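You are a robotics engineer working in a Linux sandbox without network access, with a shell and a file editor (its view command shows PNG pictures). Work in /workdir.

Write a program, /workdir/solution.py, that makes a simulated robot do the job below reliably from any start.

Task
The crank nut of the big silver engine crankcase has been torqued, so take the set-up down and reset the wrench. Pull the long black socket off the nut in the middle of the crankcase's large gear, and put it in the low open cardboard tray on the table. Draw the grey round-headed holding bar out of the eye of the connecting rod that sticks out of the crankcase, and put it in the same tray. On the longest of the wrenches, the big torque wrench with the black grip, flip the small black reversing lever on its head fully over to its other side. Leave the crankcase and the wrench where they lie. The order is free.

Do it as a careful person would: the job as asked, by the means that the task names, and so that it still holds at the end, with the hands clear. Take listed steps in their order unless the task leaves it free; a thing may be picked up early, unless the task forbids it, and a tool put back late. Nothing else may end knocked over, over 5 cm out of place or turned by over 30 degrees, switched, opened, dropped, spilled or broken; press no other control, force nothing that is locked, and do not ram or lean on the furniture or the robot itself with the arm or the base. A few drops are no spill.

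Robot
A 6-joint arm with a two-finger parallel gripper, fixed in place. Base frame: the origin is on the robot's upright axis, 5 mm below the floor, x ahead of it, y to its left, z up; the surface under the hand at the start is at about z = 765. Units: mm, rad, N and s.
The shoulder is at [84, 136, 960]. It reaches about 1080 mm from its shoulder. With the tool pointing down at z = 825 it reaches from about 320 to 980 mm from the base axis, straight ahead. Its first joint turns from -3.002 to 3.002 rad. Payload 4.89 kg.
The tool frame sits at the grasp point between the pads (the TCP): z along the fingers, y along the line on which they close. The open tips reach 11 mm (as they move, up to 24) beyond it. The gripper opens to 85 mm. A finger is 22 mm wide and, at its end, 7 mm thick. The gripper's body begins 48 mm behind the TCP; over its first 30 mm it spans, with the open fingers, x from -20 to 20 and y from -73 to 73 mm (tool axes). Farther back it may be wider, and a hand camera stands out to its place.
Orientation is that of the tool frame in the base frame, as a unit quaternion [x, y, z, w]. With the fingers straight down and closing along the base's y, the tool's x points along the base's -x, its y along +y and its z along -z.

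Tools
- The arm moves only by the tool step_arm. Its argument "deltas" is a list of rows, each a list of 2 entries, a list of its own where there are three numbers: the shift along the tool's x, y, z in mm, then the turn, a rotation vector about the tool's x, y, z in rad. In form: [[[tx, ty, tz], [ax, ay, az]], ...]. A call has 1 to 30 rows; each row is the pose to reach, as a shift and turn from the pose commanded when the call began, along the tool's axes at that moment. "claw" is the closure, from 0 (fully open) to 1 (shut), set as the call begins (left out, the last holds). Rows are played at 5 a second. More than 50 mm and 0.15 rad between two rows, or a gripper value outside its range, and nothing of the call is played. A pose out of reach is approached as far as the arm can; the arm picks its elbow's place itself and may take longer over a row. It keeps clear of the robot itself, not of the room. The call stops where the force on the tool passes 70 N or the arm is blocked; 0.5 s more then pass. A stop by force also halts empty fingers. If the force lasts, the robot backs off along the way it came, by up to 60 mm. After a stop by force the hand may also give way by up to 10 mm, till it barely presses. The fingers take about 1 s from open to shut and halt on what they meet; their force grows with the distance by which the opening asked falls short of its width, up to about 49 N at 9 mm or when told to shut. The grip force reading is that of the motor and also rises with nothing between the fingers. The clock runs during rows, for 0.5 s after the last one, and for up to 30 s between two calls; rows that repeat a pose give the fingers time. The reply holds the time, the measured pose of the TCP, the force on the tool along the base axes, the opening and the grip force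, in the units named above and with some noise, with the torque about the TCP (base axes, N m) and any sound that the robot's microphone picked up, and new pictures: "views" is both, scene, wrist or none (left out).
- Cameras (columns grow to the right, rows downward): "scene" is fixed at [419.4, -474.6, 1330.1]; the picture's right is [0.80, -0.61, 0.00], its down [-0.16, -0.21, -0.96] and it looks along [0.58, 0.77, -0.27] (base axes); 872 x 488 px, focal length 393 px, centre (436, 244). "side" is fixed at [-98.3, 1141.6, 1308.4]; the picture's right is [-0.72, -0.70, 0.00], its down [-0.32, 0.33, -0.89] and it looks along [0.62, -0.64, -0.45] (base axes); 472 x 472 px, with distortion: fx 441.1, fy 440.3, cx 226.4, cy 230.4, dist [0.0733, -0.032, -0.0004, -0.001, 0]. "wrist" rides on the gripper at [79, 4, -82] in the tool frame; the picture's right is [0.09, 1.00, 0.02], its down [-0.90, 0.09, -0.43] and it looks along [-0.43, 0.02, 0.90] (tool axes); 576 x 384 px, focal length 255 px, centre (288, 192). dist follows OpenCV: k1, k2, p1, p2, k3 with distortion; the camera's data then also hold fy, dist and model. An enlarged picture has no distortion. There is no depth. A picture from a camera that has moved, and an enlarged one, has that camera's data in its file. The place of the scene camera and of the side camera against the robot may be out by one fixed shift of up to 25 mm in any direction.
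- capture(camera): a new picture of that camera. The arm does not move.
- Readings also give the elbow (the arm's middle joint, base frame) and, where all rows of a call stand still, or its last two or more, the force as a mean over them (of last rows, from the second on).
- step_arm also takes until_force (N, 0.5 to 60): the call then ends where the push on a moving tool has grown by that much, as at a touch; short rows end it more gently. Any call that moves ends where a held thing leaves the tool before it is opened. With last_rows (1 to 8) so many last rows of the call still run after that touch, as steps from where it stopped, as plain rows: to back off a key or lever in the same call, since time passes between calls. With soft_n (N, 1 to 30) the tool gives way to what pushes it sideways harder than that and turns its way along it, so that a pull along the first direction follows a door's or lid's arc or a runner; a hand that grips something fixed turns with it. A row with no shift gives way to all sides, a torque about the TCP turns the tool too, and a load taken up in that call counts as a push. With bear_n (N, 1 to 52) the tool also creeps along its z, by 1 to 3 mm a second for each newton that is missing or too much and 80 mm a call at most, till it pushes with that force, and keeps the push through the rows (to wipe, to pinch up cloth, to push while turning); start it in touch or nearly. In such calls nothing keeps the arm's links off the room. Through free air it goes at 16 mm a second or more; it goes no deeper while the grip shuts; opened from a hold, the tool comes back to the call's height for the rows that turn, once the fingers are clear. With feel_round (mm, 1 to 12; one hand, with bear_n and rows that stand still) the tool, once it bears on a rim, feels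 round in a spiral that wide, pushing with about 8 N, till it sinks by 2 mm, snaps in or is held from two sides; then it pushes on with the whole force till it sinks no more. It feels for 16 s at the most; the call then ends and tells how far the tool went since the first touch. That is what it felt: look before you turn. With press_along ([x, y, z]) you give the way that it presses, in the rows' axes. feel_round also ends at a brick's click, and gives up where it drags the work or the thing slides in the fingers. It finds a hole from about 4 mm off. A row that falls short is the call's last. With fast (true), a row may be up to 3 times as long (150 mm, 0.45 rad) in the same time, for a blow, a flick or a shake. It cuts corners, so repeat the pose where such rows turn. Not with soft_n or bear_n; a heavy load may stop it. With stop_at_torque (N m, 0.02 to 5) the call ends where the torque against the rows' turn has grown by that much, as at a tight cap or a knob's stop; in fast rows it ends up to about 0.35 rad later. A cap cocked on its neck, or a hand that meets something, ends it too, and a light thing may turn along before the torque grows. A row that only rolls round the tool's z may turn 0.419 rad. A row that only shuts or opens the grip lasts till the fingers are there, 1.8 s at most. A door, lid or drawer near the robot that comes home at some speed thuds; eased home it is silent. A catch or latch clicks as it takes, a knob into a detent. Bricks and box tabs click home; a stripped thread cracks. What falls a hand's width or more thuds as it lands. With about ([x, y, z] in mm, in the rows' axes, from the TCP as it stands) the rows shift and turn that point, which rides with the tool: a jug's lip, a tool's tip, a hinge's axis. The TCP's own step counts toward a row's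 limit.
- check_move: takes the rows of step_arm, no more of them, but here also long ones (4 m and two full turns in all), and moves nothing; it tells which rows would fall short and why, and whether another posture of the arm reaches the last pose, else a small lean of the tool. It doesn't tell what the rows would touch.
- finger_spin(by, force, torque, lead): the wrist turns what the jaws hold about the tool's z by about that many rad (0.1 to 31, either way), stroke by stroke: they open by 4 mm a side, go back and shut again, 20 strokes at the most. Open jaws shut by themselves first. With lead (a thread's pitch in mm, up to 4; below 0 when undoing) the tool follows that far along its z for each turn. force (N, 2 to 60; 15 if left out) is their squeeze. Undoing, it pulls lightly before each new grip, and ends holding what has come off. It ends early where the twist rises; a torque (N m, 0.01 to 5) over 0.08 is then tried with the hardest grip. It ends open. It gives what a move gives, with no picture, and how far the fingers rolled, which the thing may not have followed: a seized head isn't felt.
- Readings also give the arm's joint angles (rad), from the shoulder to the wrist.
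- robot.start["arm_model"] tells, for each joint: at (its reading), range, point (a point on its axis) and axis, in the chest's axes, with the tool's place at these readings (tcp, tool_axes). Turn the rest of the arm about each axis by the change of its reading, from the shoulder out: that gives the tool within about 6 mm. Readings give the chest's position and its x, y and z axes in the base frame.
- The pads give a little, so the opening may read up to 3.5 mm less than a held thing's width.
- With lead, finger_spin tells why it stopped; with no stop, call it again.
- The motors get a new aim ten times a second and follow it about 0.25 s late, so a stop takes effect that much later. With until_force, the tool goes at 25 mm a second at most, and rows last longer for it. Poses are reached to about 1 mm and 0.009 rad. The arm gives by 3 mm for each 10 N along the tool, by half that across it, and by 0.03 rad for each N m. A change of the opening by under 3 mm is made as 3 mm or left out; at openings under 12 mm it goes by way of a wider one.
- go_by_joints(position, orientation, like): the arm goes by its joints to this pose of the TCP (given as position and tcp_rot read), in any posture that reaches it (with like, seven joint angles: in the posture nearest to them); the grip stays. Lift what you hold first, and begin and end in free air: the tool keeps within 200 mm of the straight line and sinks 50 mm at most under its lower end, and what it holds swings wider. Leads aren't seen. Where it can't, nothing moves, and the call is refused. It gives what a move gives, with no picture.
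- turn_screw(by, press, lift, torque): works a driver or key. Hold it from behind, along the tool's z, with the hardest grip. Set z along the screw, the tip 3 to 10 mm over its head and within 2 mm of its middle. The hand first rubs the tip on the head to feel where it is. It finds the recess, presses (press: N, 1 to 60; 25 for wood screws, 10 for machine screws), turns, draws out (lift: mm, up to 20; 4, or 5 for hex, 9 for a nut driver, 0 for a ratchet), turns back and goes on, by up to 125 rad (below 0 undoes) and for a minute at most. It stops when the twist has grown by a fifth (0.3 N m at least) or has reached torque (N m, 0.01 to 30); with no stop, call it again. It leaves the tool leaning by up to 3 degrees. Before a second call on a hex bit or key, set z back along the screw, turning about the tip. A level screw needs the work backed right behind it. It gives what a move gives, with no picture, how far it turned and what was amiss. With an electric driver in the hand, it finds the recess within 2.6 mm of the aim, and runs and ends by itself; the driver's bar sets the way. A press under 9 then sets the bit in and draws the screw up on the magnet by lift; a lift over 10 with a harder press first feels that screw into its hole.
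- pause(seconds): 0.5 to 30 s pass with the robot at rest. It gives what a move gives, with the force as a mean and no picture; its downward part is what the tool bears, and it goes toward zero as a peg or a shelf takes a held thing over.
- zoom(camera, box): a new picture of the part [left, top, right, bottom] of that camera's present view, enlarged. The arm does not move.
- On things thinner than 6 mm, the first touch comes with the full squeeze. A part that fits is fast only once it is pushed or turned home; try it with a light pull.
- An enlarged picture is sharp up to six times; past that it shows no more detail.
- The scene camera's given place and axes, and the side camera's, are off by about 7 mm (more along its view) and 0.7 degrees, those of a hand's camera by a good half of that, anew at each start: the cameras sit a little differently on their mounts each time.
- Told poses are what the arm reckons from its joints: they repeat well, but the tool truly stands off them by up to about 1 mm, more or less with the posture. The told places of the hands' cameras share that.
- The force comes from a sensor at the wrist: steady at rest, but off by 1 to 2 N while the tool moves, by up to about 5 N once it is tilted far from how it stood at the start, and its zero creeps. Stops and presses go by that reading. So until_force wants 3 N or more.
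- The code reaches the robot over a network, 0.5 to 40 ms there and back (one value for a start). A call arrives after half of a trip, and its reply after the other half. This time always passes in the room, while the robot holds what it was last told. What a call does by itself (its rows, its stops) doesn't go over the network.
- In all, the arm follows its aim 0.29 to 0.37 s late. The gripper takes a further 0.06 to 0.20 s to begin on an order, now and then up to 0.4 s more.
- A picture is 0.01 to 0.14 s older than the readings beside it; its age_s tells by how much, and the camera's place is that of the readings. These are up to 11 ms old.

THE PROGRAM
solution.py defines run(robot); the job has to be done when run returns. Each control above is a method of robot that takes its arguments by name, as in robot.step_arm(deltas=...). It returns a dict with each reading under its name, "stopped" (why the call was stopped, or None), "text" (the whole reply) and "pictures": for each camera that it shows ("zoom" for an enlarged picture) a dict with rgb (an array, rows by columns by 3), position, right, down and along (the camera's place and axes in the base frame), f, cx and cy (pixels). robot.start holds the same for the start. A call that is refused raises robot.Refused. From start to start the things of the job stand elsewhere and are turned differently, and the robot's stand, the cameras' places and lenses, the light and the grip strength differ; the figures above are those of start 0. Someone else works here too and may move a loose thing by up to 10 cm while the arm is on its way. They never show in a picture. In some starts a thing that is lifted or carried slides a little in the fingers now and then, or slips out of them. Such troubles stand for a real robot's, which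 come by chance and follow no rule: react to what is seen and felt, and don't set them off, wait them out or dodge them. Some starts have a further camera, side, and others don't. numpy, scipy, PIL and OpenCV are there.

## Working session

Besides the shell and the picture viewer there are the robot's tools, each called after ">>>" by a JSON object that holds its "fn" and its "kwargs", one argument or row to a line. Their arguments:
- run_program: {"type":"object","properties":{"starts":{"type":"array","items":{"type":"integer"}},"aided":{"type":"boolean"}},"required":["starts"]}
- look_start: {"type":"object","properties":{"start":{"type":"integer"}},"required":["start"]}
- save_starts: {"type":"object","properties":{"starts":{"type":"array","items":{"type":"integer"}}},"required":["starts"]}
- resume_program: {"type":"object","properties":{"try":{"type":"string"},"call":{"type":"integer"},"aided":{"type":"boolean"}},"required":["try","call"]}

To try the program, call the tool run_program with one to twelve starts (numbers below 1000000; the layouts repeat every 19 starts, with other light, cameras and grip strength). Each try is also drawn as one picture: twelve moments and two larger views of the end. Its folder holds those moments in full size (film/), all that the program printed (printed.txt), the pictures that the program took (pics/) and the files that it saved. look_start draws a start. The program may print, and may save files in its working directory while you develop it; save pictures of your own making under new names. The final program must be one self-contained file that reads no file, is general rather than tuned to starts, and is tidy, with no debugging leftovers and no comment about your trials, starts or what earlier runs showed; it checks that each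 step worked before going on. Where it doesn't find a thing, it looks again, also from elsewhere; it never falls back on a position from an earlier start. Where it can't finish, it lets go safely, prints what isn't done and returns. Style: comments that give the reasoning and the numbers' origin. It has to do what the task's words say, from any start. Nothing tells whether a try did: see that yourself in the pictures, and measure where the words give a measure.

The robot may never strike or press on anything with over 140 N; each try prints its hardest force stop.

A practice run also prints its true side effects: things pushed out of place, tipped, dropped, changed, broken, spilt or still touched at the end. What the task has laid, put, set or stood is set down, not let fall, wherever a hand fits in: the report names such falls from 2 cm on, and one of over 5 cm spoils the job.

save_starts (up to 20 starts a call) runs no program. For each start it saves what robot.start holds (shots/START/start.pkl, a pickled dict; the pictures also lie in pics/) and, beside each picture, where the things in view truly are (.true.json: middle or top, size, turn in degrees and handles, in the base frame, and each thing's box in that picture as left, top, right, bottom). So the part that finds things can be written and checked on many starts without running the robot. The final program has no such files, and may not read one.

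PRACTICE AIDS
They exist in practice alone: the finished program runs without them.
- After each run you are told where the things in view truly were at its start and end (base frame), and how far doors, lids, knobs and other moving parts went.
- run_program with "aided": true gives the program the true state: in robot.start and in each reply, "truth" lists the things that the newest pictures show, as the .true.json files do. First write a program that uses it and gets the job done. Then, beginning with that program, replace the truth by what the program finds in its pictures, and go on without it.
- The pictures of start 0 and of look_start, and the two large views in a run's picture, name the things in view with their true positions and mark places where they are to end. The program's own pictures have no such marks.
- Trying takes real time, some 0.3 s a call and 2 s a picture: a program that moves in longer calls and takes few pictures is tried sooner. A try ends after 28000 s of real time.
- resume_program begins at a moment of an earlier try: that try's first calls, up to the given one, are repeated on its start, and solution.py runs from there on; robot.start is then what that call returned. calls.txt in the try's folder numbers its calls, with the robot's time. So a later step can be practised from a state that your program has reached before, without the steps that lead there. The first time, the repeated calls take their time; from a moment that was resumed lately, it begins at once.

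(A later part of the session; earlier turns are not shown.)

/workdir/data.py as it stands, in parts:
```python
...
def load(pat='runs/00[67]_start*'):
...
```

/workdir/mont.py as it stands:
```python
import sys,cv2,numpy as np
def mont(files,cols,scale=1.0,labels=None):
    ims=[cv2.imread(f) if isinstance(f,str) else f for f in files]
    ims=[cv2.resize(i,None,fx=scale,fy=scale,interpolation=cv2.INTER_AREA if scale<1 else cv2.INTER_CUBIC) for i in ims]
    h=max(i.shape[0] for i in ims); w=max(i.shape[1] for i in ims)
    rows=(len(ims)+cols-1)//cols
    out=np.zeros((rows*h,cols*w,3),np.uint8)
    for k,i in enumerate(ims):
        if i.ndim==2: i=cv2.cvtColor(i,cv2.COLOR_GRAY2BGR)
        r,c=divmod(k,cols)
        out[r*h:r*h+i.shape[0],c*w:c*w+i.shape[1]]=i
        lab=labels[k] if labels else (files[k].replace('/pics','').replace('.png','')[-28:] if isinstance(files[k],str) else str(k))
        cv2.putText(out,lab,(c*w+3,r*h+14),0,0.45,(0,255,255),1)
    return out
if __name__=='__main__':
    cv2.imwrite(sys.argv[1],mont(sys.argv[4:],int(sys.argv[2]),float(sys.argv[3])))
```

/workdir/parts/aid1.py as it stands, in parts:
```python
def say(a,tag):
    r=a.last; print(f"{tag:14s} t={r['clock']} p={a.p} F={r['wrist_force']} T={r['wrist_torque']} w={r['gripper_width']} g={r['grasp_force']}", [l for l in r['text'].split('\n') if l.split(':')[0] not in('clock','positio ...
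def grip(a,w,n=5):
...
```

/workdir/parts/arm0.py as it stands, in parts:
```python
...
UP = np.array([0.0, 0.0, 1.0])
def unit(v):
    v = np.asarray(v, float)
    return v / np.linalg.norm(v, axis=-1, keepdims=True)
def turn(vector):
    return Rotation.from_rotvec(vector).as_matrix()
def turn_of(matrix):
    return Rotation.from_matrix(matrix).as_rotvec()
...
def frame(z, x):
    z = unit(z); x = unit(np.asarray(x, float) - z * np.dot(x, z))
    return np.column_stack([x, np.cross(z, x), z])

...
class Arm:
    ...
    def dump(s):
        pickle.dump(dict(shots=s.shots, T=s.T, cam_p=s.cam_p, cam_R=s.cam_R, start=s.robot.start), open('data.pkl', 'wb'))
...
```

View /workdir/v/a.png

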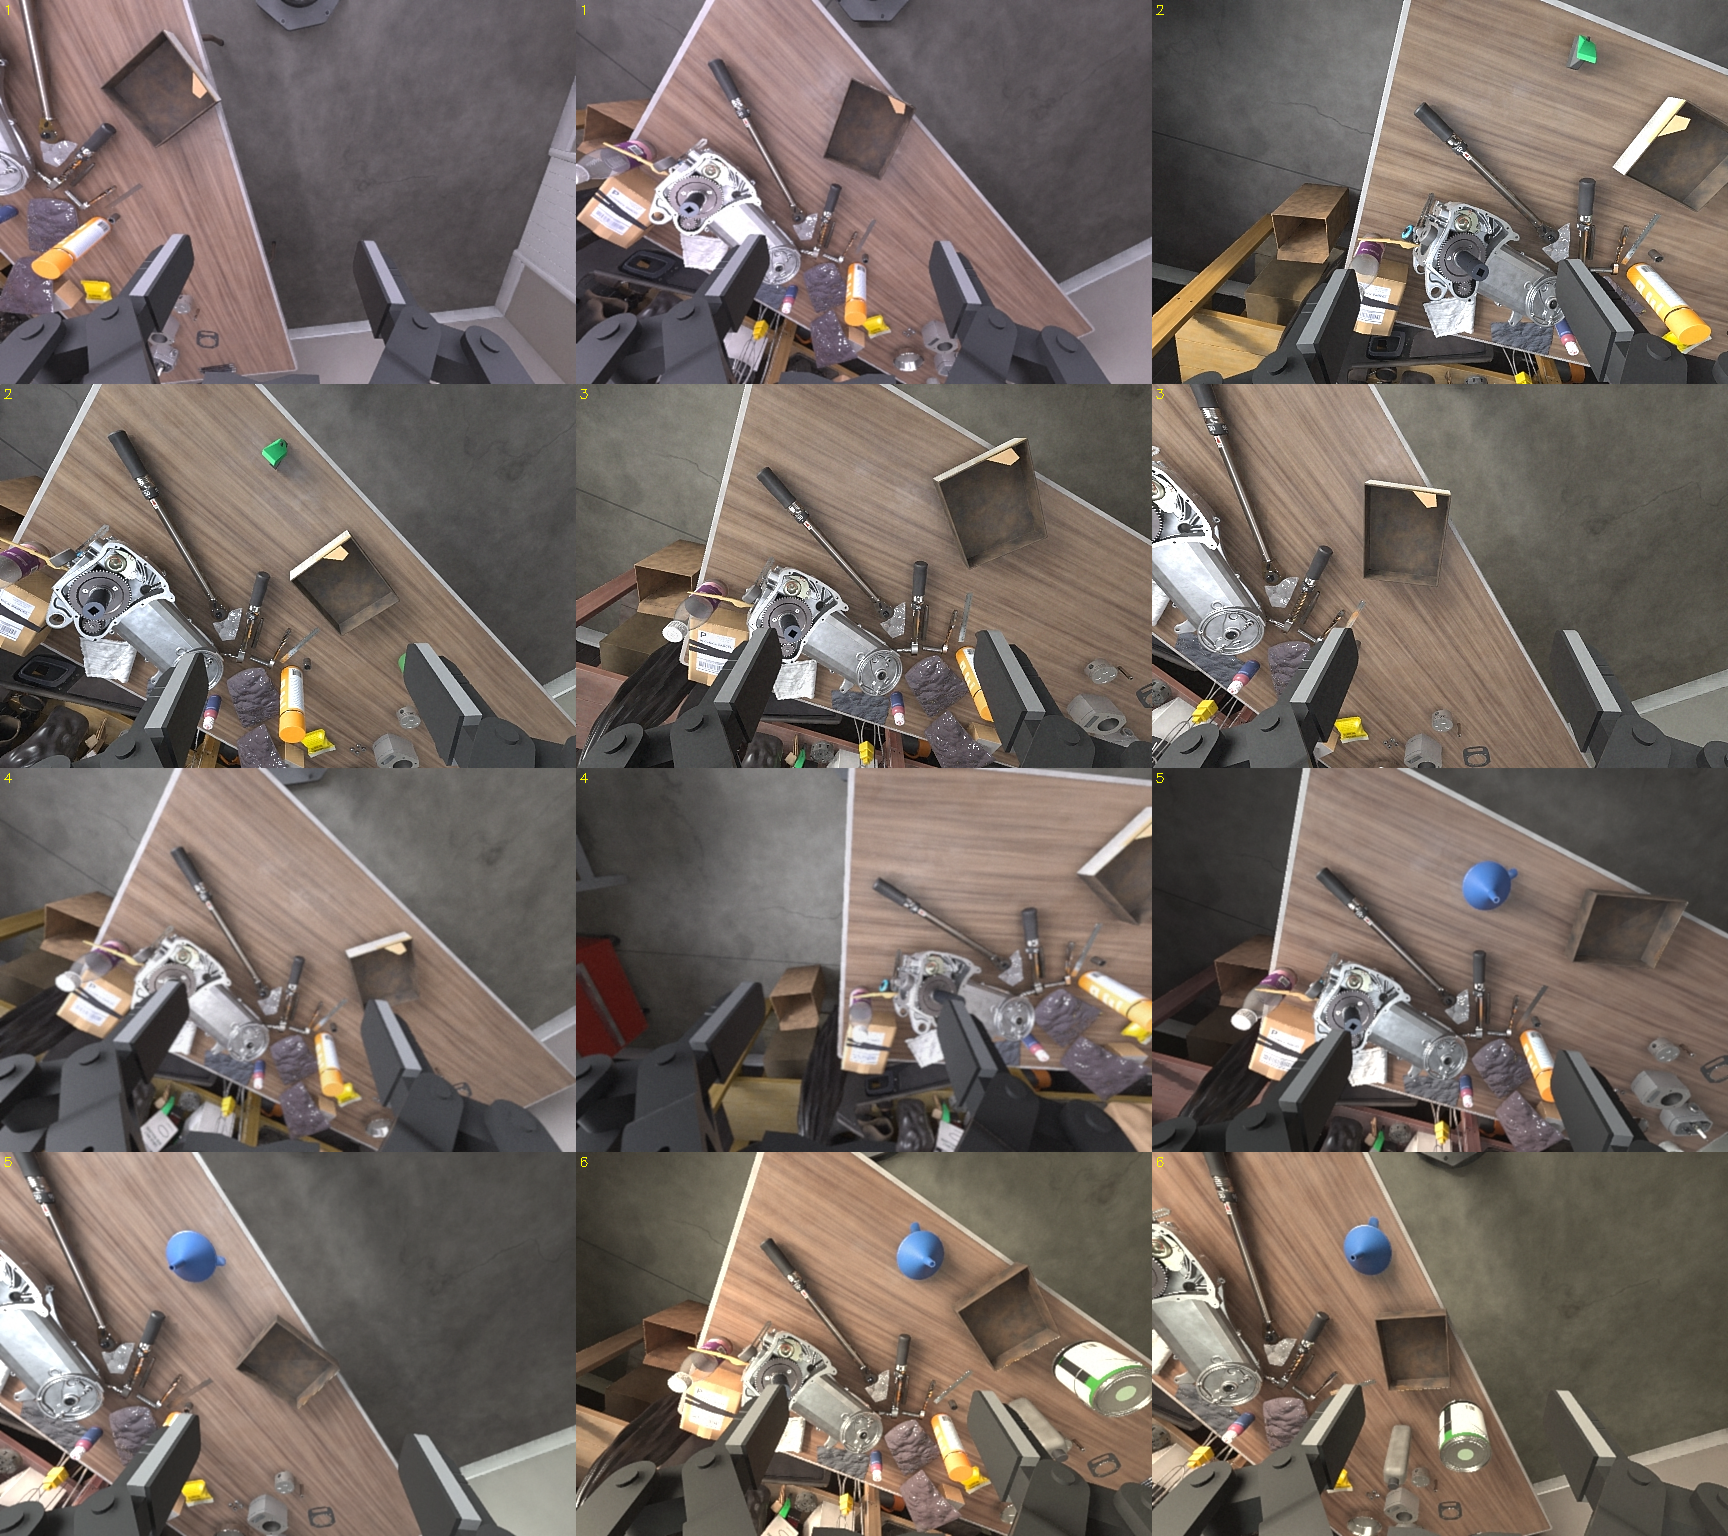

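View /workdir/v/b.png

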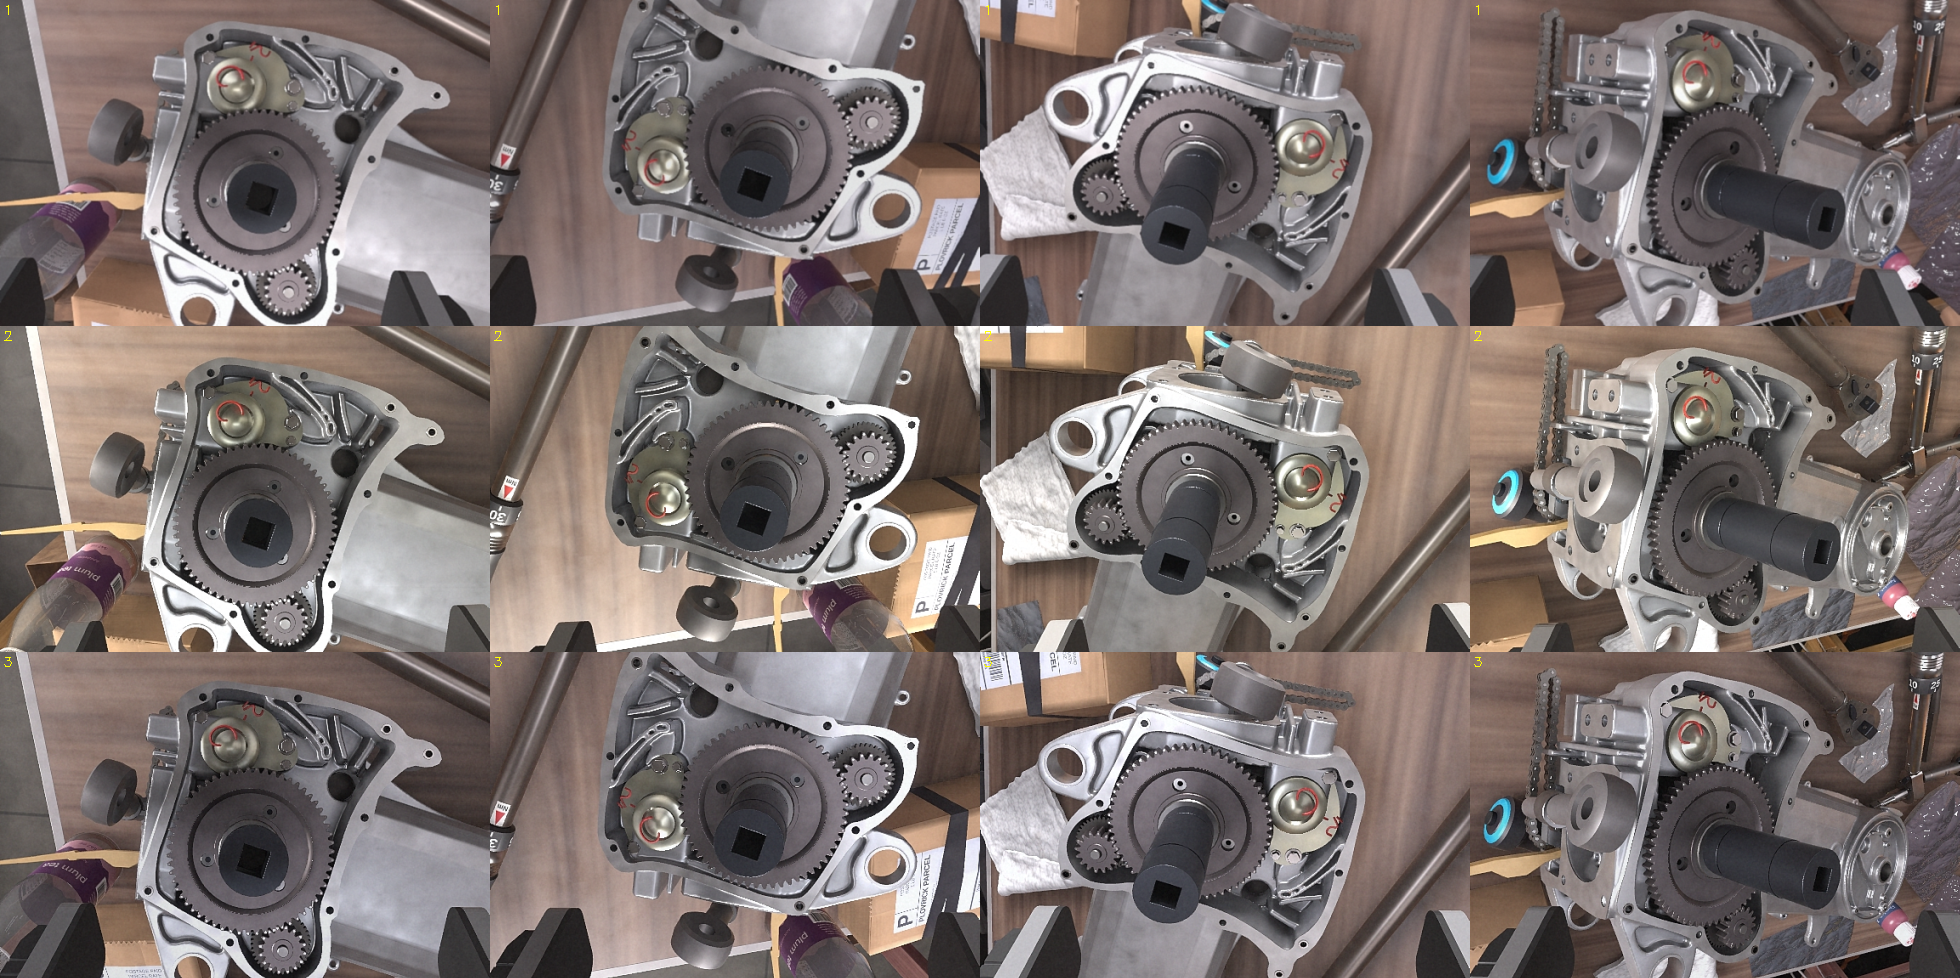

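```bash
cd /workdir && cat > vis.py <<'E'
from data import *
from scipy.optimize import least_squares, minimize
class View:
    def __init__(s,p,x=np.zeros(6)):
        s.rgb=p['rgb']; s.f=p['f']; s.c=np.array([p['cx'],p['cy']])-.5; s.tcp=p['tcp']; s.R=p['R']; s.raw=p
        s.p0=np.array(p['position']); s.C0=turn(turn_of(np.column_stack([p['right'],p['down'],p['along']]))); s.fix(x)
        s.grey=cv2.cvtColor(s.rgb,cv2.COLOR_RGB2GRAY).astype(np.float32)
    def fix(s,x):
        s.eye=s.p0+s.R@x[:3]; s.C=s.C0@turn(x[3:6]/1000); return s
    def px(s,P):
        q=(P-s.eye)@s.C; return q[...,:2]/q[...,2:]*s.f+s.c
    def ray(s,uv):
        uv=(np.asarray(uv,float)-s.c)/s.f; return np.concatenate([uv,np.ones_like(uv[...,:1])],-1)@s.C.T
    def hit(s,uv,z):
        r=s.ray(uv); return s.eye+r*(z-s.eye[2])/r[...,2:]
    def sample(s,P,im=None,interp=cv2.INTER_LINEAR):
        uv=s.px(P).astype(np.float32); return cv2.remap(s.rgb if im is None else im,uv,None,interp,borderMode=cv2.BORDER_REPLICATE)
def sheet(O,G,xr,yr,st,z=0):
    X,Y=np.meshgrid(np.arange(*xr,st),np.arange(*yr,st),indexing='ij'); return O+np.stack([X,Y,X*0+z],-1)@G.T
def grid(im,xr,yr,s,g=10):
    im=np.ascontiguousarray(im[...,::-1]).astype(np.uint8)
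    for x in range(int(np.ceil(xr[0]/g))*g,int(xr[1]),g):
        for y in range(int(np.ceil(yr[0]/g))*g,int(yr[1]),g): cv2.circle(im,(round((y-yr[0])/s),round((x-xr[0])/s)),2 if x%(5*g)==0 and y%(5*g)==0 else 1,(0,255,0),-1)
        cv2.putText(im,str(x),(0,round((x-xr[0])/s)+4),0,.4,(0,255,255))
    for y in range(int(np.ceil(yr[0]/g))*g,int(yr[1]),g): cv2.putText(im,str(y),(round((y-yr[0])/s)-10,10),0,.35,(0,255,255))
    return im
E
cat > t2.py <<'E'
from vis import *
DD=load()
H=np.array([(-102.3,-15.3,0),(-75.8,-71.5,0),(53,-48.2,0),(59.7,14.2,0),(12.7,63.3,0),(-51.5,57.3,0)])
def spots(v,O,G):
    g=np.log(v.sample(sheet(O,G,(-150,110),(-110,130),.5),v.grey)+20)
    k=cv2.getStructuringElement(cv2.MORPH_ELLIPSE,(15,15))
    b=cv2.GaussianBlur(g,(0,0),1.5)
    ring=np.min([np.roll(b,(round(7.5*np.cos(a)),round(7.5*np.sin(a))),(0,1)) for a in np.arange(12)*np.pi/6],0)
    return ring-cv2.GaussianBlur(g,(0,0),2.2), cv2.GaussianBlur(g,(0,0),4.2)-cv2.GaussianBlur(g,(0,0),2.8)
res={}
acc=[]
for s,D in DD.items():
    V=[View(p) for p in D['by']['case']]; O,G=D['O'],D['G']; obs=[]
    for i,v in enumerate(V):
        m,dog=spots(v,O,G); md=cv2.dilate(m,np.ones((3,3)))
        ij=np.round((H[:,:2]+[150,110])*2).astype(int)
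        tot=sum(np.clip(md[a-24:a+25,b-24:b+25],0,.5) for a,b in ij); sh=np.array(np.unravel_index(cv2.GaussianBlur(tot,(0,0),1).argmax(),tot.shape))-24
        for k,(a,b) in enumerate(ij+sh):
            w=np.clip(m[a-5:a+6,b-5:b+6],0,9)
            if w.max()<.15: continue
            w=np.clip(w-w.max()*.5,0,9); c=np.array([(w.sum(1)*np.arange(-5,6)).sum(),(w.sum(0)*np.arange(-5,6)).sum()])/w.sum()
            obs.append((i,k,v.px(O+G@np.r_[(c+[a,b])/2-[150,110],0])))
    def r(x):
        for v in V: v.fix(x[6:12])
        Gx=G@turn(x[3:6]/1000)
        return np.r_[np.concatenate([V[i].px(O+x[:3]+Gx@H[k]*(1+x[12]/100))-u for i,k,u in obs])/.5,x[6:9]/3,x[9:12]/5,x[12]/3]
    o=least_squares(r,np.zeros(13),loss='soft_l1'); r(o.x)
    print(s,len(obs),o.x,np.sqrt(np.mean(o.fun[:-7]**2))*.5); res[s]=o.x
    x=o.x
    acc.append(V[0].sample(sheet(O+x[:3],G@turn(x[3:6]/1000)*(1+x[12]/100),(-130,120),(-130,130),.25)))
pickle.dump(res,open('ba0.pkl','wb'))
cv2.imwrite('v/a.png',grid(np.mean(acc,0),(-130,120),(-130,130),.25))
E
python t2.py
```

```text
1 22 [ 1.57 -0.73 -3.87 -1.83 -4.23  0.87 -2.53  0.53 -0.62  0.44 -0.61 -0.01  0.78] 0.3428290225608876
2 20 [-1.24 -0.65 -3.96 -4.15  0.28 -4.85  1.42  0.14 -0.11  2.61  0.58  2.82 -0.98] 0.6612396493971127
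3 22 [ 1.71 -0.57 -4.24 -1.53 -2.48  4.99 -0.24  2.57  0.73  6.69  2.05  0.16  0.53] 0.47991321529609526
4 21 [ 1.67 -0.34 -4.05 -1.35 -2.59  1.9  -2.48  0.19  0.18  1.84  1.64  2.76  2.55] 0.3851100917020439
5 21 [ 0.31 -1.79 -4.31 -3.8  -3.04 -1.71 -1.46 -2.63  0.25  3.51  0.43  1.81  1.3 ] 0.39507715971730084
6 20 [ 1.83 -1.11 -3.94 -2.29 -3.83 -2.64 -5.76  0.71 -0.93  5.85  2.11  0.57  2.03] 0.4811520459528095
7 22 [ 2.16 -1.09 -3.75 -5.26 -7.26  5.31 -3.53  1.21 -0.35 -2.08  7.98 -1.76  2.28] 0.43533235372375323
8 21 [ 1.34  0.67 -3.86 -0.48 -0.46 -3.17 -3.48  2.65 -0.34  3.03 -1.99  1.89  0.33] 0.4611527766799688
9 19 [ 1.18 -1.21 -3.89 -5.2  -1.59  6.71  0.1   3.73 -0.41  2.91  3.77  0.98 -0.36] 0.3200046636929395
10 21 [ 0.72 -1.24 -3.91  1.1  -2.6  -3.83 -4.85  1.05 -0.54  7.1   1.6   2.84  0.21] 0.4407825392710373
11 19 [ 1.67 -0.74 -2.68 -1.56 -0.2   2.   -1.07  4.77 -1.03 -0.95  3.01 -0.29 -0.88] 0.4026419957551296
12 20 [ 2.03 -0.61 -2.64  1.07 -3.81 -4.13 -1.71  0.61 -0.9   2.05 -1.46 -1.26 -0.5 ] 0.4425593661890107
13 22 [ 1.5  -0.   -4.4  -1.49 -2.09 -4.42 -2.51  0.06 -0.61  2.22  3.9   5.13  0.63] 0.4823422594680305
14 21 [ 1.9  -1.45 -4.16 -2.42 -3.25  0.25 -0.11  2.8   0.28  5.65 -0.53 -1.16  2.59] 0.47783847184888345
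15 22 [ 1.55 -0.1  -3.78 -5.44 -1.32 -8.74  1.52  0.27  0.7   3.9   3.02  2.1   0.51] 0.4086979920838228
16 21 [ 1.11 -0.14 -4.54 -1.35  1.33 -4.48 -1.37 -0.8  -1.38 -1.15 -1.01  5.03 -0.22] 0.49279242808040047
17 21 [ 1.38 -0.47 -4.16  0.59 -3.2  -6.4  -2.89 -0.81 -0.4   3.4  -4.92 -0.51  1.11] 0.37945732772871454
18 21 [ 1.14  0.17 -4.69 -4.84 -1.27  4.83 -1.76 -3.75 -0.25  0.66 -0.11  2.39  0.99] 0.43806732261002507
19 21 [ 1.62 -1.07 -4.15 -0.7  -2.1   0.9  -1.46  6.62  0.48  2.76 -2.37  0.96  2.18] 0.47286766099523453
```

View /workdir/v/a.png

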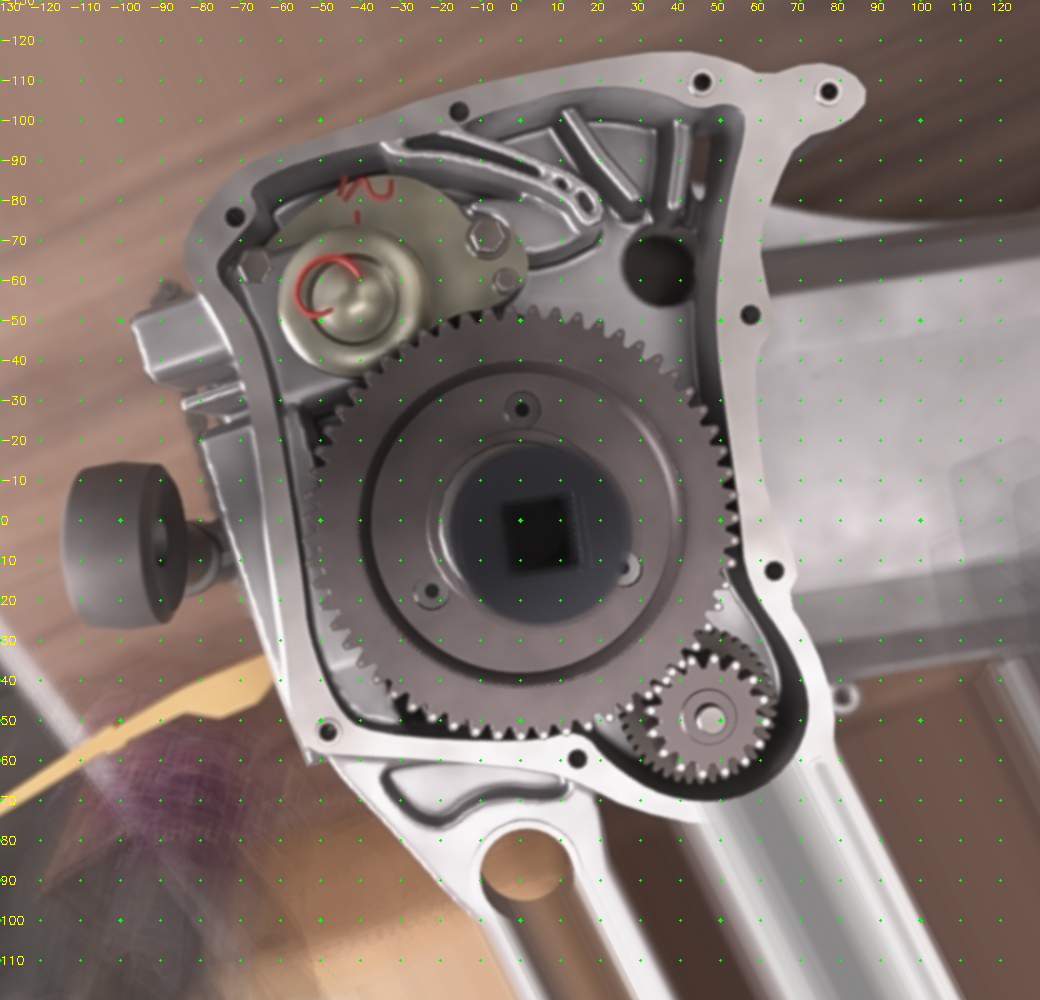

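```bash
cd /workdir && cat > t3.py <<'E'
from vis import *
DD=load(); X=pickle.load(open('ba0.pkl','rb'))
H=np.array([(-102.3,-15.3,0),(-75.8,-71.5,0),(53,-48.2,0),(59.7,14.2,0),(12.7,63.3,0),(-51.5,57.3,0),(-109.7,45.5,0),(-107.2,77.2,0),(65,72,0)])
from t2h import spots
OBS={}
for s,D in DD.items():
    x=X[s]; V=[View(p,x[6:12]) for p in D['by']['case']]; O,G=D['O']+x[:3],D['G']@turn(x[3:6]/1000)*(1+x[12]/100); obs=[]
    print(s,D['T']['engine crankcase']['size'],D['T0']['deep socket']['size'],D['T']['large torque wrench']['size'],round(x[12],2),D['start']['pictures']['wrist']['f'],[k for k in D['start']['pictures']['wrist'] if k not in('rgb','position','right','down','along','f','cx','cy')])
    for i,v in enumerate(V):
        m,dog=spots(v,O,G)
        ij=np.round((H[:,:2]+[150,110])*2).astype(int)
        for k,(a,b) in enumerate(ij):
            n=16 if k==8 else 5
            w=np.clip(m[a-n:a+n+1,b-n:b+n+1],0,9)
            if w.max()<.15: continue
            w=np.clip(w-w.max()*.5,0,9); c=np.array([(w.sum(1)*np.arange(-n,n+1)).sum(),(w.sum(0)*np.arange(-n,n+1)).sum()])/w.sum()
            if k==8: print('   ',i,(c+[a,b])/2-[150,110])
            obs.append((i,k,v.px(O+G@np.r_[(c+[a,b])/2-[150,110],0])))
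    OBS[s]=obs
pickle.dump(OBS,open('obs.pkl','wb'))
E
sed -n '1p;4,9p' t2.py > t2h.py; python t3.py
```

```text
1 [485.0, 219.0, 115.0] [36.0, 33.0, 78.0] [349.0, 47.0, 23.0] 0.78 227.2 ['age_s']
    1 [62.46 75.06]
    2 [62.64 75.4 ]
    3 [62.62 75.94]
2 [485.0, 219.0, 115.0] [36.0, 33.0, 78.0] [349.0, 47.0, 23.0] -0.98 281.9 ['age_s']
    1 [62.35 74.73]
    2 [62.05 75.18]
    3 [62.67 75.8 ]
3 [485.0, 219.0, 115.0] [36.0, 33.0, 78.0] [349.0, 47.0, 23.0] 0.53 274.7 ['age_s']
    1 [62.6  75.08]
    2 [62.61 75.76]
    3 [62.47 76.22]
4 [485.0, 219.0, 115.0] [36.0, 33.0, 78.0] [349.0, 47.0, 23.0] 2.55 230.7 ['age_s']
    1 [62.42 75.  ]
    2 [62.54 75.57]
    3 [62.42 75.66]
5 [485.0, 219.0, 115.0] [36.0, 33.0, 78.0] [349.0, 47.0, 23.0] 1.3 266.6 ['age_s']
    1 [62.71 75.06]
    2 [62.59 75.63]
    3 [62.05 75.06]
6 [485.0, 219.0, 115.0] [36.0, 33.0, 78.0] [349.0, 47.0, 23.0] 2.03 246.5 ['age_s']
    1 [62.5 74.9]
    2 [62.62 75.26]
    3 [62.38 75.64]
7 [485.0, 219.0, 115.0] [36.0, 33.0, 78.0] [349.0, 47.0, 23.0] 2.28 282.1 ['age_s']
    1 [62.73 74.92]
    2 [62.83 75.77]
    3 [62.52 75.78]
8 [485.0, 219.0, 115.0] [36.0, 33.0, 78.0] [349.0, 47.0, 23.0] 0.33 230.8 ['age_s']
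    1 [62.61 75.09]
    2 [62.55 75.62]
    3 [62.44 75.78]
9 [485.0, 219.0, 115.0] [36.0, 33.0, 78.0] [349.0, 47.0, 23.0] -0.36 236.7 ['age_s']
    1 [62.56 74.95]
    2 [62.75 75.8 ]
    3 [62.85 76.08]
10 [485.0, 219.0, 115.0] [36.0, 33.0, 78.0] [349.0, 47.0, 23.0] 0.21 229.1 ['age_s']
    1 [62.24 75.03]
    2 [62.47 75.18]
    3 [62.54 75.79]
11 [485.0, 219.0, 115.0] [36.0, 33.0, 78.0] [349.0, 47.0, 23.0] -0.88 280.3 ['age_s']
    1 [62.59 74.97]
    2 [62.84 75.92]
    3 [62.9  75.51]
12 [485.0, 219.0, 115.0] [36.0, 33.0, 78.0] [349.0, 47.0, 23.0] -0.5 232.8 ['age_s']
    1 [62.54 75.03]
    2 [62.59 75.38]
    3 [62.43 75.  ]
13 [485.0, 219.0, 115.0] [36.0, 33.0, 78.0] [349.0, 47.0, 23.0] 0.63 252.1 ['age_s']
    1 [62.32 74.91]
    2 [62.85 75.43]
    3 [63.19 75.66]
14 [485.0, 219.0, 115.0] [36.0, 33.0, 78.0] [349.0, 47.0, 23.0] 2.59 259.4 ['age_s']
    1 [62.69 75.19]
    2 [62.5  75.87]
    3 [62.37 75.86]
15 [485.0, 219.0, 115.0] [36.0, 33.0, 78.0] [349.0, 47.0, 23.0] 0.51 265.9 ['age_s']
    1 [62.62 75.04]
    2 [62.62 75.68]
    3 [63.05 75.77]
16 [485.0, 219.0, 115.0] [36.0, 33.0, 78.0] [349.0, 47.0, 23.0] -0.22 281.3 ['age_s']
    1 [62.43 74.87]
    2 [62.15 75.25]
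    3 [63.23 76.02]
17 [485.0, 219.0, 115.0] [36.0, 33.0, 78.0] [349.0, 47.0, 23.0] 1.11 263.0 ['age_s']
    1 [62.62 75.15]
    2 [62.42 75.29]
    3 [62.31 75.47]
18 [485.0, 219.0, 115.0] [36.0, 33.0, 78.0] [349.0, 47.0, 23.0] 0.99 283.1 ['age_s']
    1 [62.54 75.01]
    2 [62.69 75.81]
    3 [62.51 76.13]
19 [485.0, 219.0, 115.0] [36.0, 33.0, 78.0] [349.0, 47.0, 23.0] 2.18 246.6 ['age_s']
    1 [62.39 75.09]
    2 [62.44 75.49]
    3 [63.05 76.16]
```

```bash
cd /workdir && cat > t4.py <<'E'
from vis import *
DD=load(); X=pickle.load(open('ba0.pkl','rb')); OBS=pickle.load(open('obs.pkl','rb'))
H=np.array([(-102.3,-15.3,0),(-75.8,-71.5,0),(53,-48.2,0),(59.7,14.2,0),(12.7,63.3,0),(-51.5,57.3,0),(-109.7,45.5,0),(-107.2,77.2,0),(62.5,75.2,0)])-[0,0,4.3]
VV={s:[View(p) for p in D['by']['case']] for s,D in DD.items()}
def res(s,x,H):
    D=DD[s]; V=VV[s]; out=[]
    P=D['O']+x[:3]+H@(D['G']@turn(x[3:6]/1000)).T
    U=[]
    for v in V:
        v.fix(x[6:12]); q=(P-v.eye)@v.C; q=q[:,:2]/q[:,2:]
        q=q*(1+x[12]/100+x[13]*(q**2).sum(1,keepdims=True))*[1,1+x[16]/100]+x[14:16]/1000
        U.append(q*v.f+v.c)
    return np.concatenate([U[i][k]-u for i,k,u in OBS[s]])
for name,sg in (('f',[2,1e-5,1e-4,1e-4,1e-4]),('f+k',[2,.1,1e-4,1e-4,1e-4]),('f+c',[2,1e-5,20,20,1e-4]),('all',[2,.1,20,20,1])):
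  sig=np.r_[1,1,1,3,3,5,3,3,3,5,5,5,sg]
  XX={s:np.zeros(17) for s in DD}; Hh=H.copy()
  for it in range(6):
    for s in DD: XX[s]=least_squares(lambda x:np.r_[res(s,x*sig,Hh)/.25,x],XX[s]/sig,loss='soft_l1',f_scale=2).x*sig
    Hh=least_squares(lambda h:np.concatenate([res(s,XX[s],h.reshape(-1,3)) for s in DD])/.25,Hh.ravel(),loss='soft_l1').x.reshape(-1,3)
    m=np.mean([DD[s]['G'].T@XX[s][:3] for s in DD],0); w=np.mean([XX[s][3:6] for s in DD],0)
    Hh=Hh@turn(w/1000).T+m
    for s in DD: XX[s][:3]-=DD[s]['G']@m; XX[s][3:6]-=w
  print(name,np.sqrt(np.mean(np.concatenate([res(s,XX[s],Hh) for s in DD])**2)),np.median(np.abs(np.concatenate([res(s,XX[s],Hh) for s in DD]))))
  print(' mean',np.mean(list(XX.values()),0)); print(' sd  ',np.std(list(XX.values()),0))
  if name in('f','all'):
    print(Hh)
    for s in DD: print(s,XX[s],np.sqrt(np.mean(res(s,XX[s],Hh)**2)).round(2))
    pickle.dump((XX,Hh),open(f'ba_{name}.pkl','wb'))
p=DD[1]['by']['case'][0]; print({k:v for k,v in p.items() if k not in('rgb','truth')}, p['R']@DD[1]['cam_R'])
E
python t4.py
```

```text
f 0.2582714747945373 0.1386173170307643
 mean [ 0.03  0.03  0.   -0.   -0.   -0.   -2.21  1.06  0.82  2.54  0.82  1.53  0.34 -0.    0.    0.    0.  ]
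 sd   [0.31 0.44 0.44 1.18 1.96 5.03 2.26 2.61 2.88 2.94 4.25 4.63 0.35 0.   0.   0.   0.  ]
[[-102.61  -15.67   -4.29]
 [ -76.46  -71.65   -4.65]
 [  52.36  -48.39   -3.51]
 [  59.51   14.05   -4.95]
 [  12.28   63.29   -4.25]
 [ -51.64   57.36   -4.46]
 [-109.75   45.32   -3.6 ]
 [-107.34   76.82   -3.6 ]
 [  62.15   74.87   -3.71]]
1 [ 0.07  0.06  0.21 -0.93 -1.99  1.4  -2.69  0.84  0.08 -0.09 -1.51  0.58  0.46 -0.    0.   -0.    0.  ] 0.2
2 [-0.43  0.26 -0.39 -0.14  2.54 -2.95  2.64  1.71 -3.78  4.3  -4.24  2.96  0.05  0.   -0.    0.    0.  ] 0.23
3 [ 0.16  0.25 -0.04  0.81 -1.6   7.13  0.09  2.34  0.85  5.49  2.71 -0.52  0.45  0.    0.    0.    0.  ] 0.28
4 [-0.21  0.19 -0.15 -0.7  -0.92  3.18 -4.95 -0.3   5.24  1.06  2.91  2.82  0.62 -0.    0.   -0.    0.  ] 0.21
5 [-0.11 -0.04 -0.42 -0.41  0.15  3.56 -2.   -3.83  4.15  0.65  3.77 -1.87  0.03  0.    0.    0.    0.  ] 0.19
6 [ 0.19 -0.24  0.04 -0.36  0.07 -0.13 -6.15  0.67  1.85  3.45  1.83 -0.92  1.06 -0.   -0.    0.    0.  ] 0.28
7 [ 0.32 -0.48  0.25 -0.63 -4.21  6.28 -5.26  0.03  4.28 -3.81 11.88 -1.72  0.6   0.   -0.    0.   -0.  ] 0.26
8 [-0.32  0.28  0.16  0.99  0.96  2.65 -2.73  2.97 -1.63  2.3  -2.87 -2.91  0.76 -0.    0.    0.    0.  ] 0.27
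9 [ 0.04 -0.48 -0.11 -0.43 -0.21  1.86  0.58  3.89 -1.05  2.48  3.53  6.71 -0.06  0.    0.    0.   -0.  ] 0.16
10 [ 0.3   0.3   0.21  0.34  0.74 -4.14 -4.5   1.87 -1.61  7.45 -1.05  4.23  0.44 -0.    0.    0.    0.  ] 0.24
11 [ 0.74  0.04  0.67  2.67 -1.88 -1.16  0.58  3.97 -3.16 -2.36  5.27  4.13  0.16  0.   -0.   -0.    0.  ] 0.31
12 [ 0.52 -0.73  1.3   1.93 -0.81  0.81 -1.5   0.27 -1.7   2.75 -0.06 -5.11 -0.26  0.   -0.    0.    0.  ] 0.23
13 [  0.1   -0.39  -0.37  -0.61   3.49 -11.64  -2.82   0.18  -1.03   3.63   3.36  12.89   0.63  -0.     0.     0.    -0.  ] 0.29
14 [ 0.07 -0.49 -0.2   0.51 -2.2   6.24 -1.77  2.38  5.8   4.51 -0.   -5.56  0.66  0.   -0.    0.    0.  ] 0.29
15 [ 0.09  0.61  0.29 -1.81  2.08 -8.65  0.48 -0.02  1.43  6.12  3.69  2.79  0.09  0.    0.    0.    0.  ] 0.28
16 [-0.21  0.54 -0.65 -0.4   3.75 -7.2  -2.25  0.06 -2.6   3.45 -3.89  7.95 -0.22 -0.    0.    0.    0.  ] 0.34
17 [-0.14  0.48 -0.2   1.9   0.08 -1.11 -3.79 -0.2   2.55  2.39 -6.5  -4.46  0.1   0.    0.    0.    0.  ] 0.23
18 [-0.51  0.86 -0.49 -1.38 -0.34  4.88 -1.88 -4.31  1.77 -1.73  1.8   3.62  0.25 -0.    0.    0.    0.  ] 0.27
19 [-0.15 -0.51 -0.12 -1.34  0.28 -1.01 -4.01  7.67  4.11  6.17 -5.12  3.55  0.65 -0.    0.   -0.    0.  ] 0.28
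f+k 0.2565717700756226 0.13739044760221475
 mean [ 0.03  0.03  0.    0.    0.   -0.   -2.3   1.06  1.05  2.5   0.83  1.67  0.3  -0.    0.    0.    0.  ]
 sd   [0.3  0.44 0.44 1.08 2.   5.12 2.27 2.6  2.86 2.96 4.25 4.82 0.35 0.01 0.   0.   0.  ]
f+c 0.24552705969802868 0.13015431357665364
 mean [ 0.03  0.03  0.    0.    0.    0.   -2.41  1.19 -0.26 -0.76  1.68  0.13  0.63 -0.    1.23  5.43  0.  ]
 sd   [0.29 0.44 0.45 1.4  2.02 5.19 2.25 2.54 2.66 2.5  3.97 4.88 0.4  0.   2.8  2.11 0.  ]
all 0.24302997656034836 0.12914885154273748
 mean [ 0.03  0.03  0.    0.   -0.    0.   -2.43  1.21  0.02 -0.84  1.71  0.42  0.56 -0.    1.34  5.2   0.02]
 sd   [0.29 0.44 0.45 1.49 2.02 5.11 2.26 2.54 2.67 2.51 3.87 4.9  0.42 0.01 3.13 1.99 0.04]
[[-102.61  -15.78   -4.38]
 [ -76.4   -71.69   -4.69]
 [  52.39  -48.31   -3.53]
 [  59.5    14.14   -4.99]
 [  12.16   63.29   -3.96]
 [ -51.73   57.29   -4.52]
 [-109.81   45.17   -3.68]
 [-107.54   76.8    -3.83]
 [  62.09   74.96   -3.74]]
1 [ 0.09  0.06  0.2  -1.23 -1.71  0.91 -2.87  1.33 -0.24 -2.54  1.2  -0.09  0.54 -0.    4.37  3.6   0.01] 0.18
2 [-0.42  0.26 -0.39 -0.08  2.47 -2.66  2.46  1.67 -4.85  0.63 -4.12  1.59  0.34 -0.    0.06  5.65  0.03] 0.22
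3 [ 0.15  0.25 -0.05  0.51 -1.8   7.7   0.08  2.59 -0.46  0.24  3.95 -2.21  0.74  0.    1.89  7.66  0.09] 0.25
4 [-0.21  0.17 -0.13  0.06 -0.4   1.94 -5.19 -0.23  5.44 -1.43  3.17  2.92  0.62 -0.01  0.5   2.96  0.07] 0.2
5 [-0.11 -0.03 -0.44 -0.8  -0.23  4.1  -2.18 -3.62  2.47 -3.33  4.52 -3.5   0.47  0.    1.05  6.64  0.01] 0.17
6 [ 0.18 -0.24  0.05  0.39  0.13 -0.31 -6.53  0.46  1.07 -0.23  0.8  -1.79  1.39 -0.02 -1.86  6.   -0.03] 0.26
7 [ 0.3  -0.47  0.26 -0.58 -4.42  6.7  -5.49 -0.09  3.06 -6.96 11.35 -3.17  0.97 -0.   -1.09  5.7  -0.07] 0.25
8 [-0.32  0.28  0.17  0.91  1.    2.68 -3.07  3.19 -2.11 -0.73 -1.53 -4.09  0.87 -0.    2.09  4.72  0.03] 0.26
9 [ 0.04 -0.46 -0.1  -0.51 -0.29  2.12  0.34  3.98 -1.88 -0.31  4.14  5.34  0.19 -0.    0.83  4.57 -0.02] 0.15
10 [ 0.32  0.28  0.19 -0.15  1.12 -4.5  -4.6   2.52 -2.2   4.37  2.38  3.46  0.57  0.    5.6   4.37  0.05] 0.22
11 [ 0.69  0.04  0.78  3.9  -1.65 -2.08  0.2   3.44 -2.62 -3.02  1.84  3.89 -0.02 -0.01 -5.36  0.88  0.04] 0.3
12 [ 0.51 -0.74  1.33  2.53 -0.77  0.44 -1.62  0.07 -2.25  0.01 -1.53 -5.87 -0.14 -0.   -2.27  3.93  0.07] 0.21
13 [  0.1   -0.38  -0.38  -0.56   3.62 -11.66  -3.12   0.2   -1.58   1.07   4.26  11.84   0.84  -0.01   1.11   4.26  -0.04] 0.28
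14 [ 0.04 -0.47 -0.2   1.2  -2.94  7.39 -1.99  1.84  3.54 -1.63 -2.03 -7.77  1.33 -0.01 -4.02  9.77  0.03] 0.26
15 [ 0.1   0.62  0.25 -2.86  1.76 -8.16  0.09  0.53  0.21  2.43  6.63  1.17  0.38  0.01  5.    6.3  -0.  ] 0.27
16 [-0.2   0.54 -0.67 -0.78  3.8  -7.34 -2.59  0.54 -3.23 -0.02 -1.26  6.91 -0.05 -0.    4.18  5.53  0.01] 0.33
17 [-0.13  0.49 -0.23  1.08 -0.36 -0.01 -3.88  0.16  0.67 -2.36 -3.72 -6.65  0.52  0.01  3.98  7.73  0.03] 0.2
18 [-0.49  0.84 -0.49 -1.48  0.28  3.81 -2.04 -3.65  2.07 -4.07  5.18  3.51  0.15 -0.    5.64  2.63  0.07] 0.25
19 [-0.13 -0.52 -0.14 -1.55  0.4  -1.07 -4.13  8.02  3.21  1.98 -2.66  2.45  0.86  0.    3.75  5.95  0.09] 0.27
{'position': array([ 687. ,  245.9, 1200. ]), 'right': array([ 0.04,  0.98, -0.2 ]), 'down': array([0.91, 0.05, 0.4 ]), 'along': array([ 0.41, -0.2 , -0.89]), 'f': 566.5, 'cx': 286.8, 'cy': 197.0, 'age_s': 0.114, 'tcp': array([ 765.4,  219. , 1119.2]), 'R': array([[-0.99,  0.08, -0.07],
       [ 0.09,  0.98, -0.2 ],
       [ 0.05, -0.2 , -0.98]]), 'tag': 'case'} [[ 0.04  0.91  0.41]
 [ 0.98  0.05 -0.2 ]
 [-0.2   0.4  -0.89]]
```

```bash
cd /workdir && cat > t5.py <<'E'
from vis import *
DD=load(); XX,H=pickle.load(open('ba_f.pkl','rb'))
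ims=[];lab=[];W=[]
for s,D in DD.items():
    piv=D['O']+D['Y']@[-130.664,174.938,-136.518]; ax=D['Y']@unit([.03,1,0]); F=frame(UP,ax)
    for p in D['by']['lev']+D['by']['lev_after']:
        v=View(p,XX[s][6:12]); ims.append(v.sample(sheet(piv,F,(-30,55),(-30,30),.4))[...,::-1]); lab.append(str(s))
    v=View(D['by']['wrench'][0],XX[s][6:12]); W.append(v.sample(sheet(piv,F,(-470,90),(-45,45),.6,-10)))
cv2.imwrite('v/a.png',mont(ims,12,1.0,lab))
cv2.imwrite('v/b.png',mont([grid(np.mean(W,0),(-470,90),(-45,45),.6,20)]+[w[...,::-1] for w in W[:11]],12))
E
python t5.py
```

```text
(no output)
```

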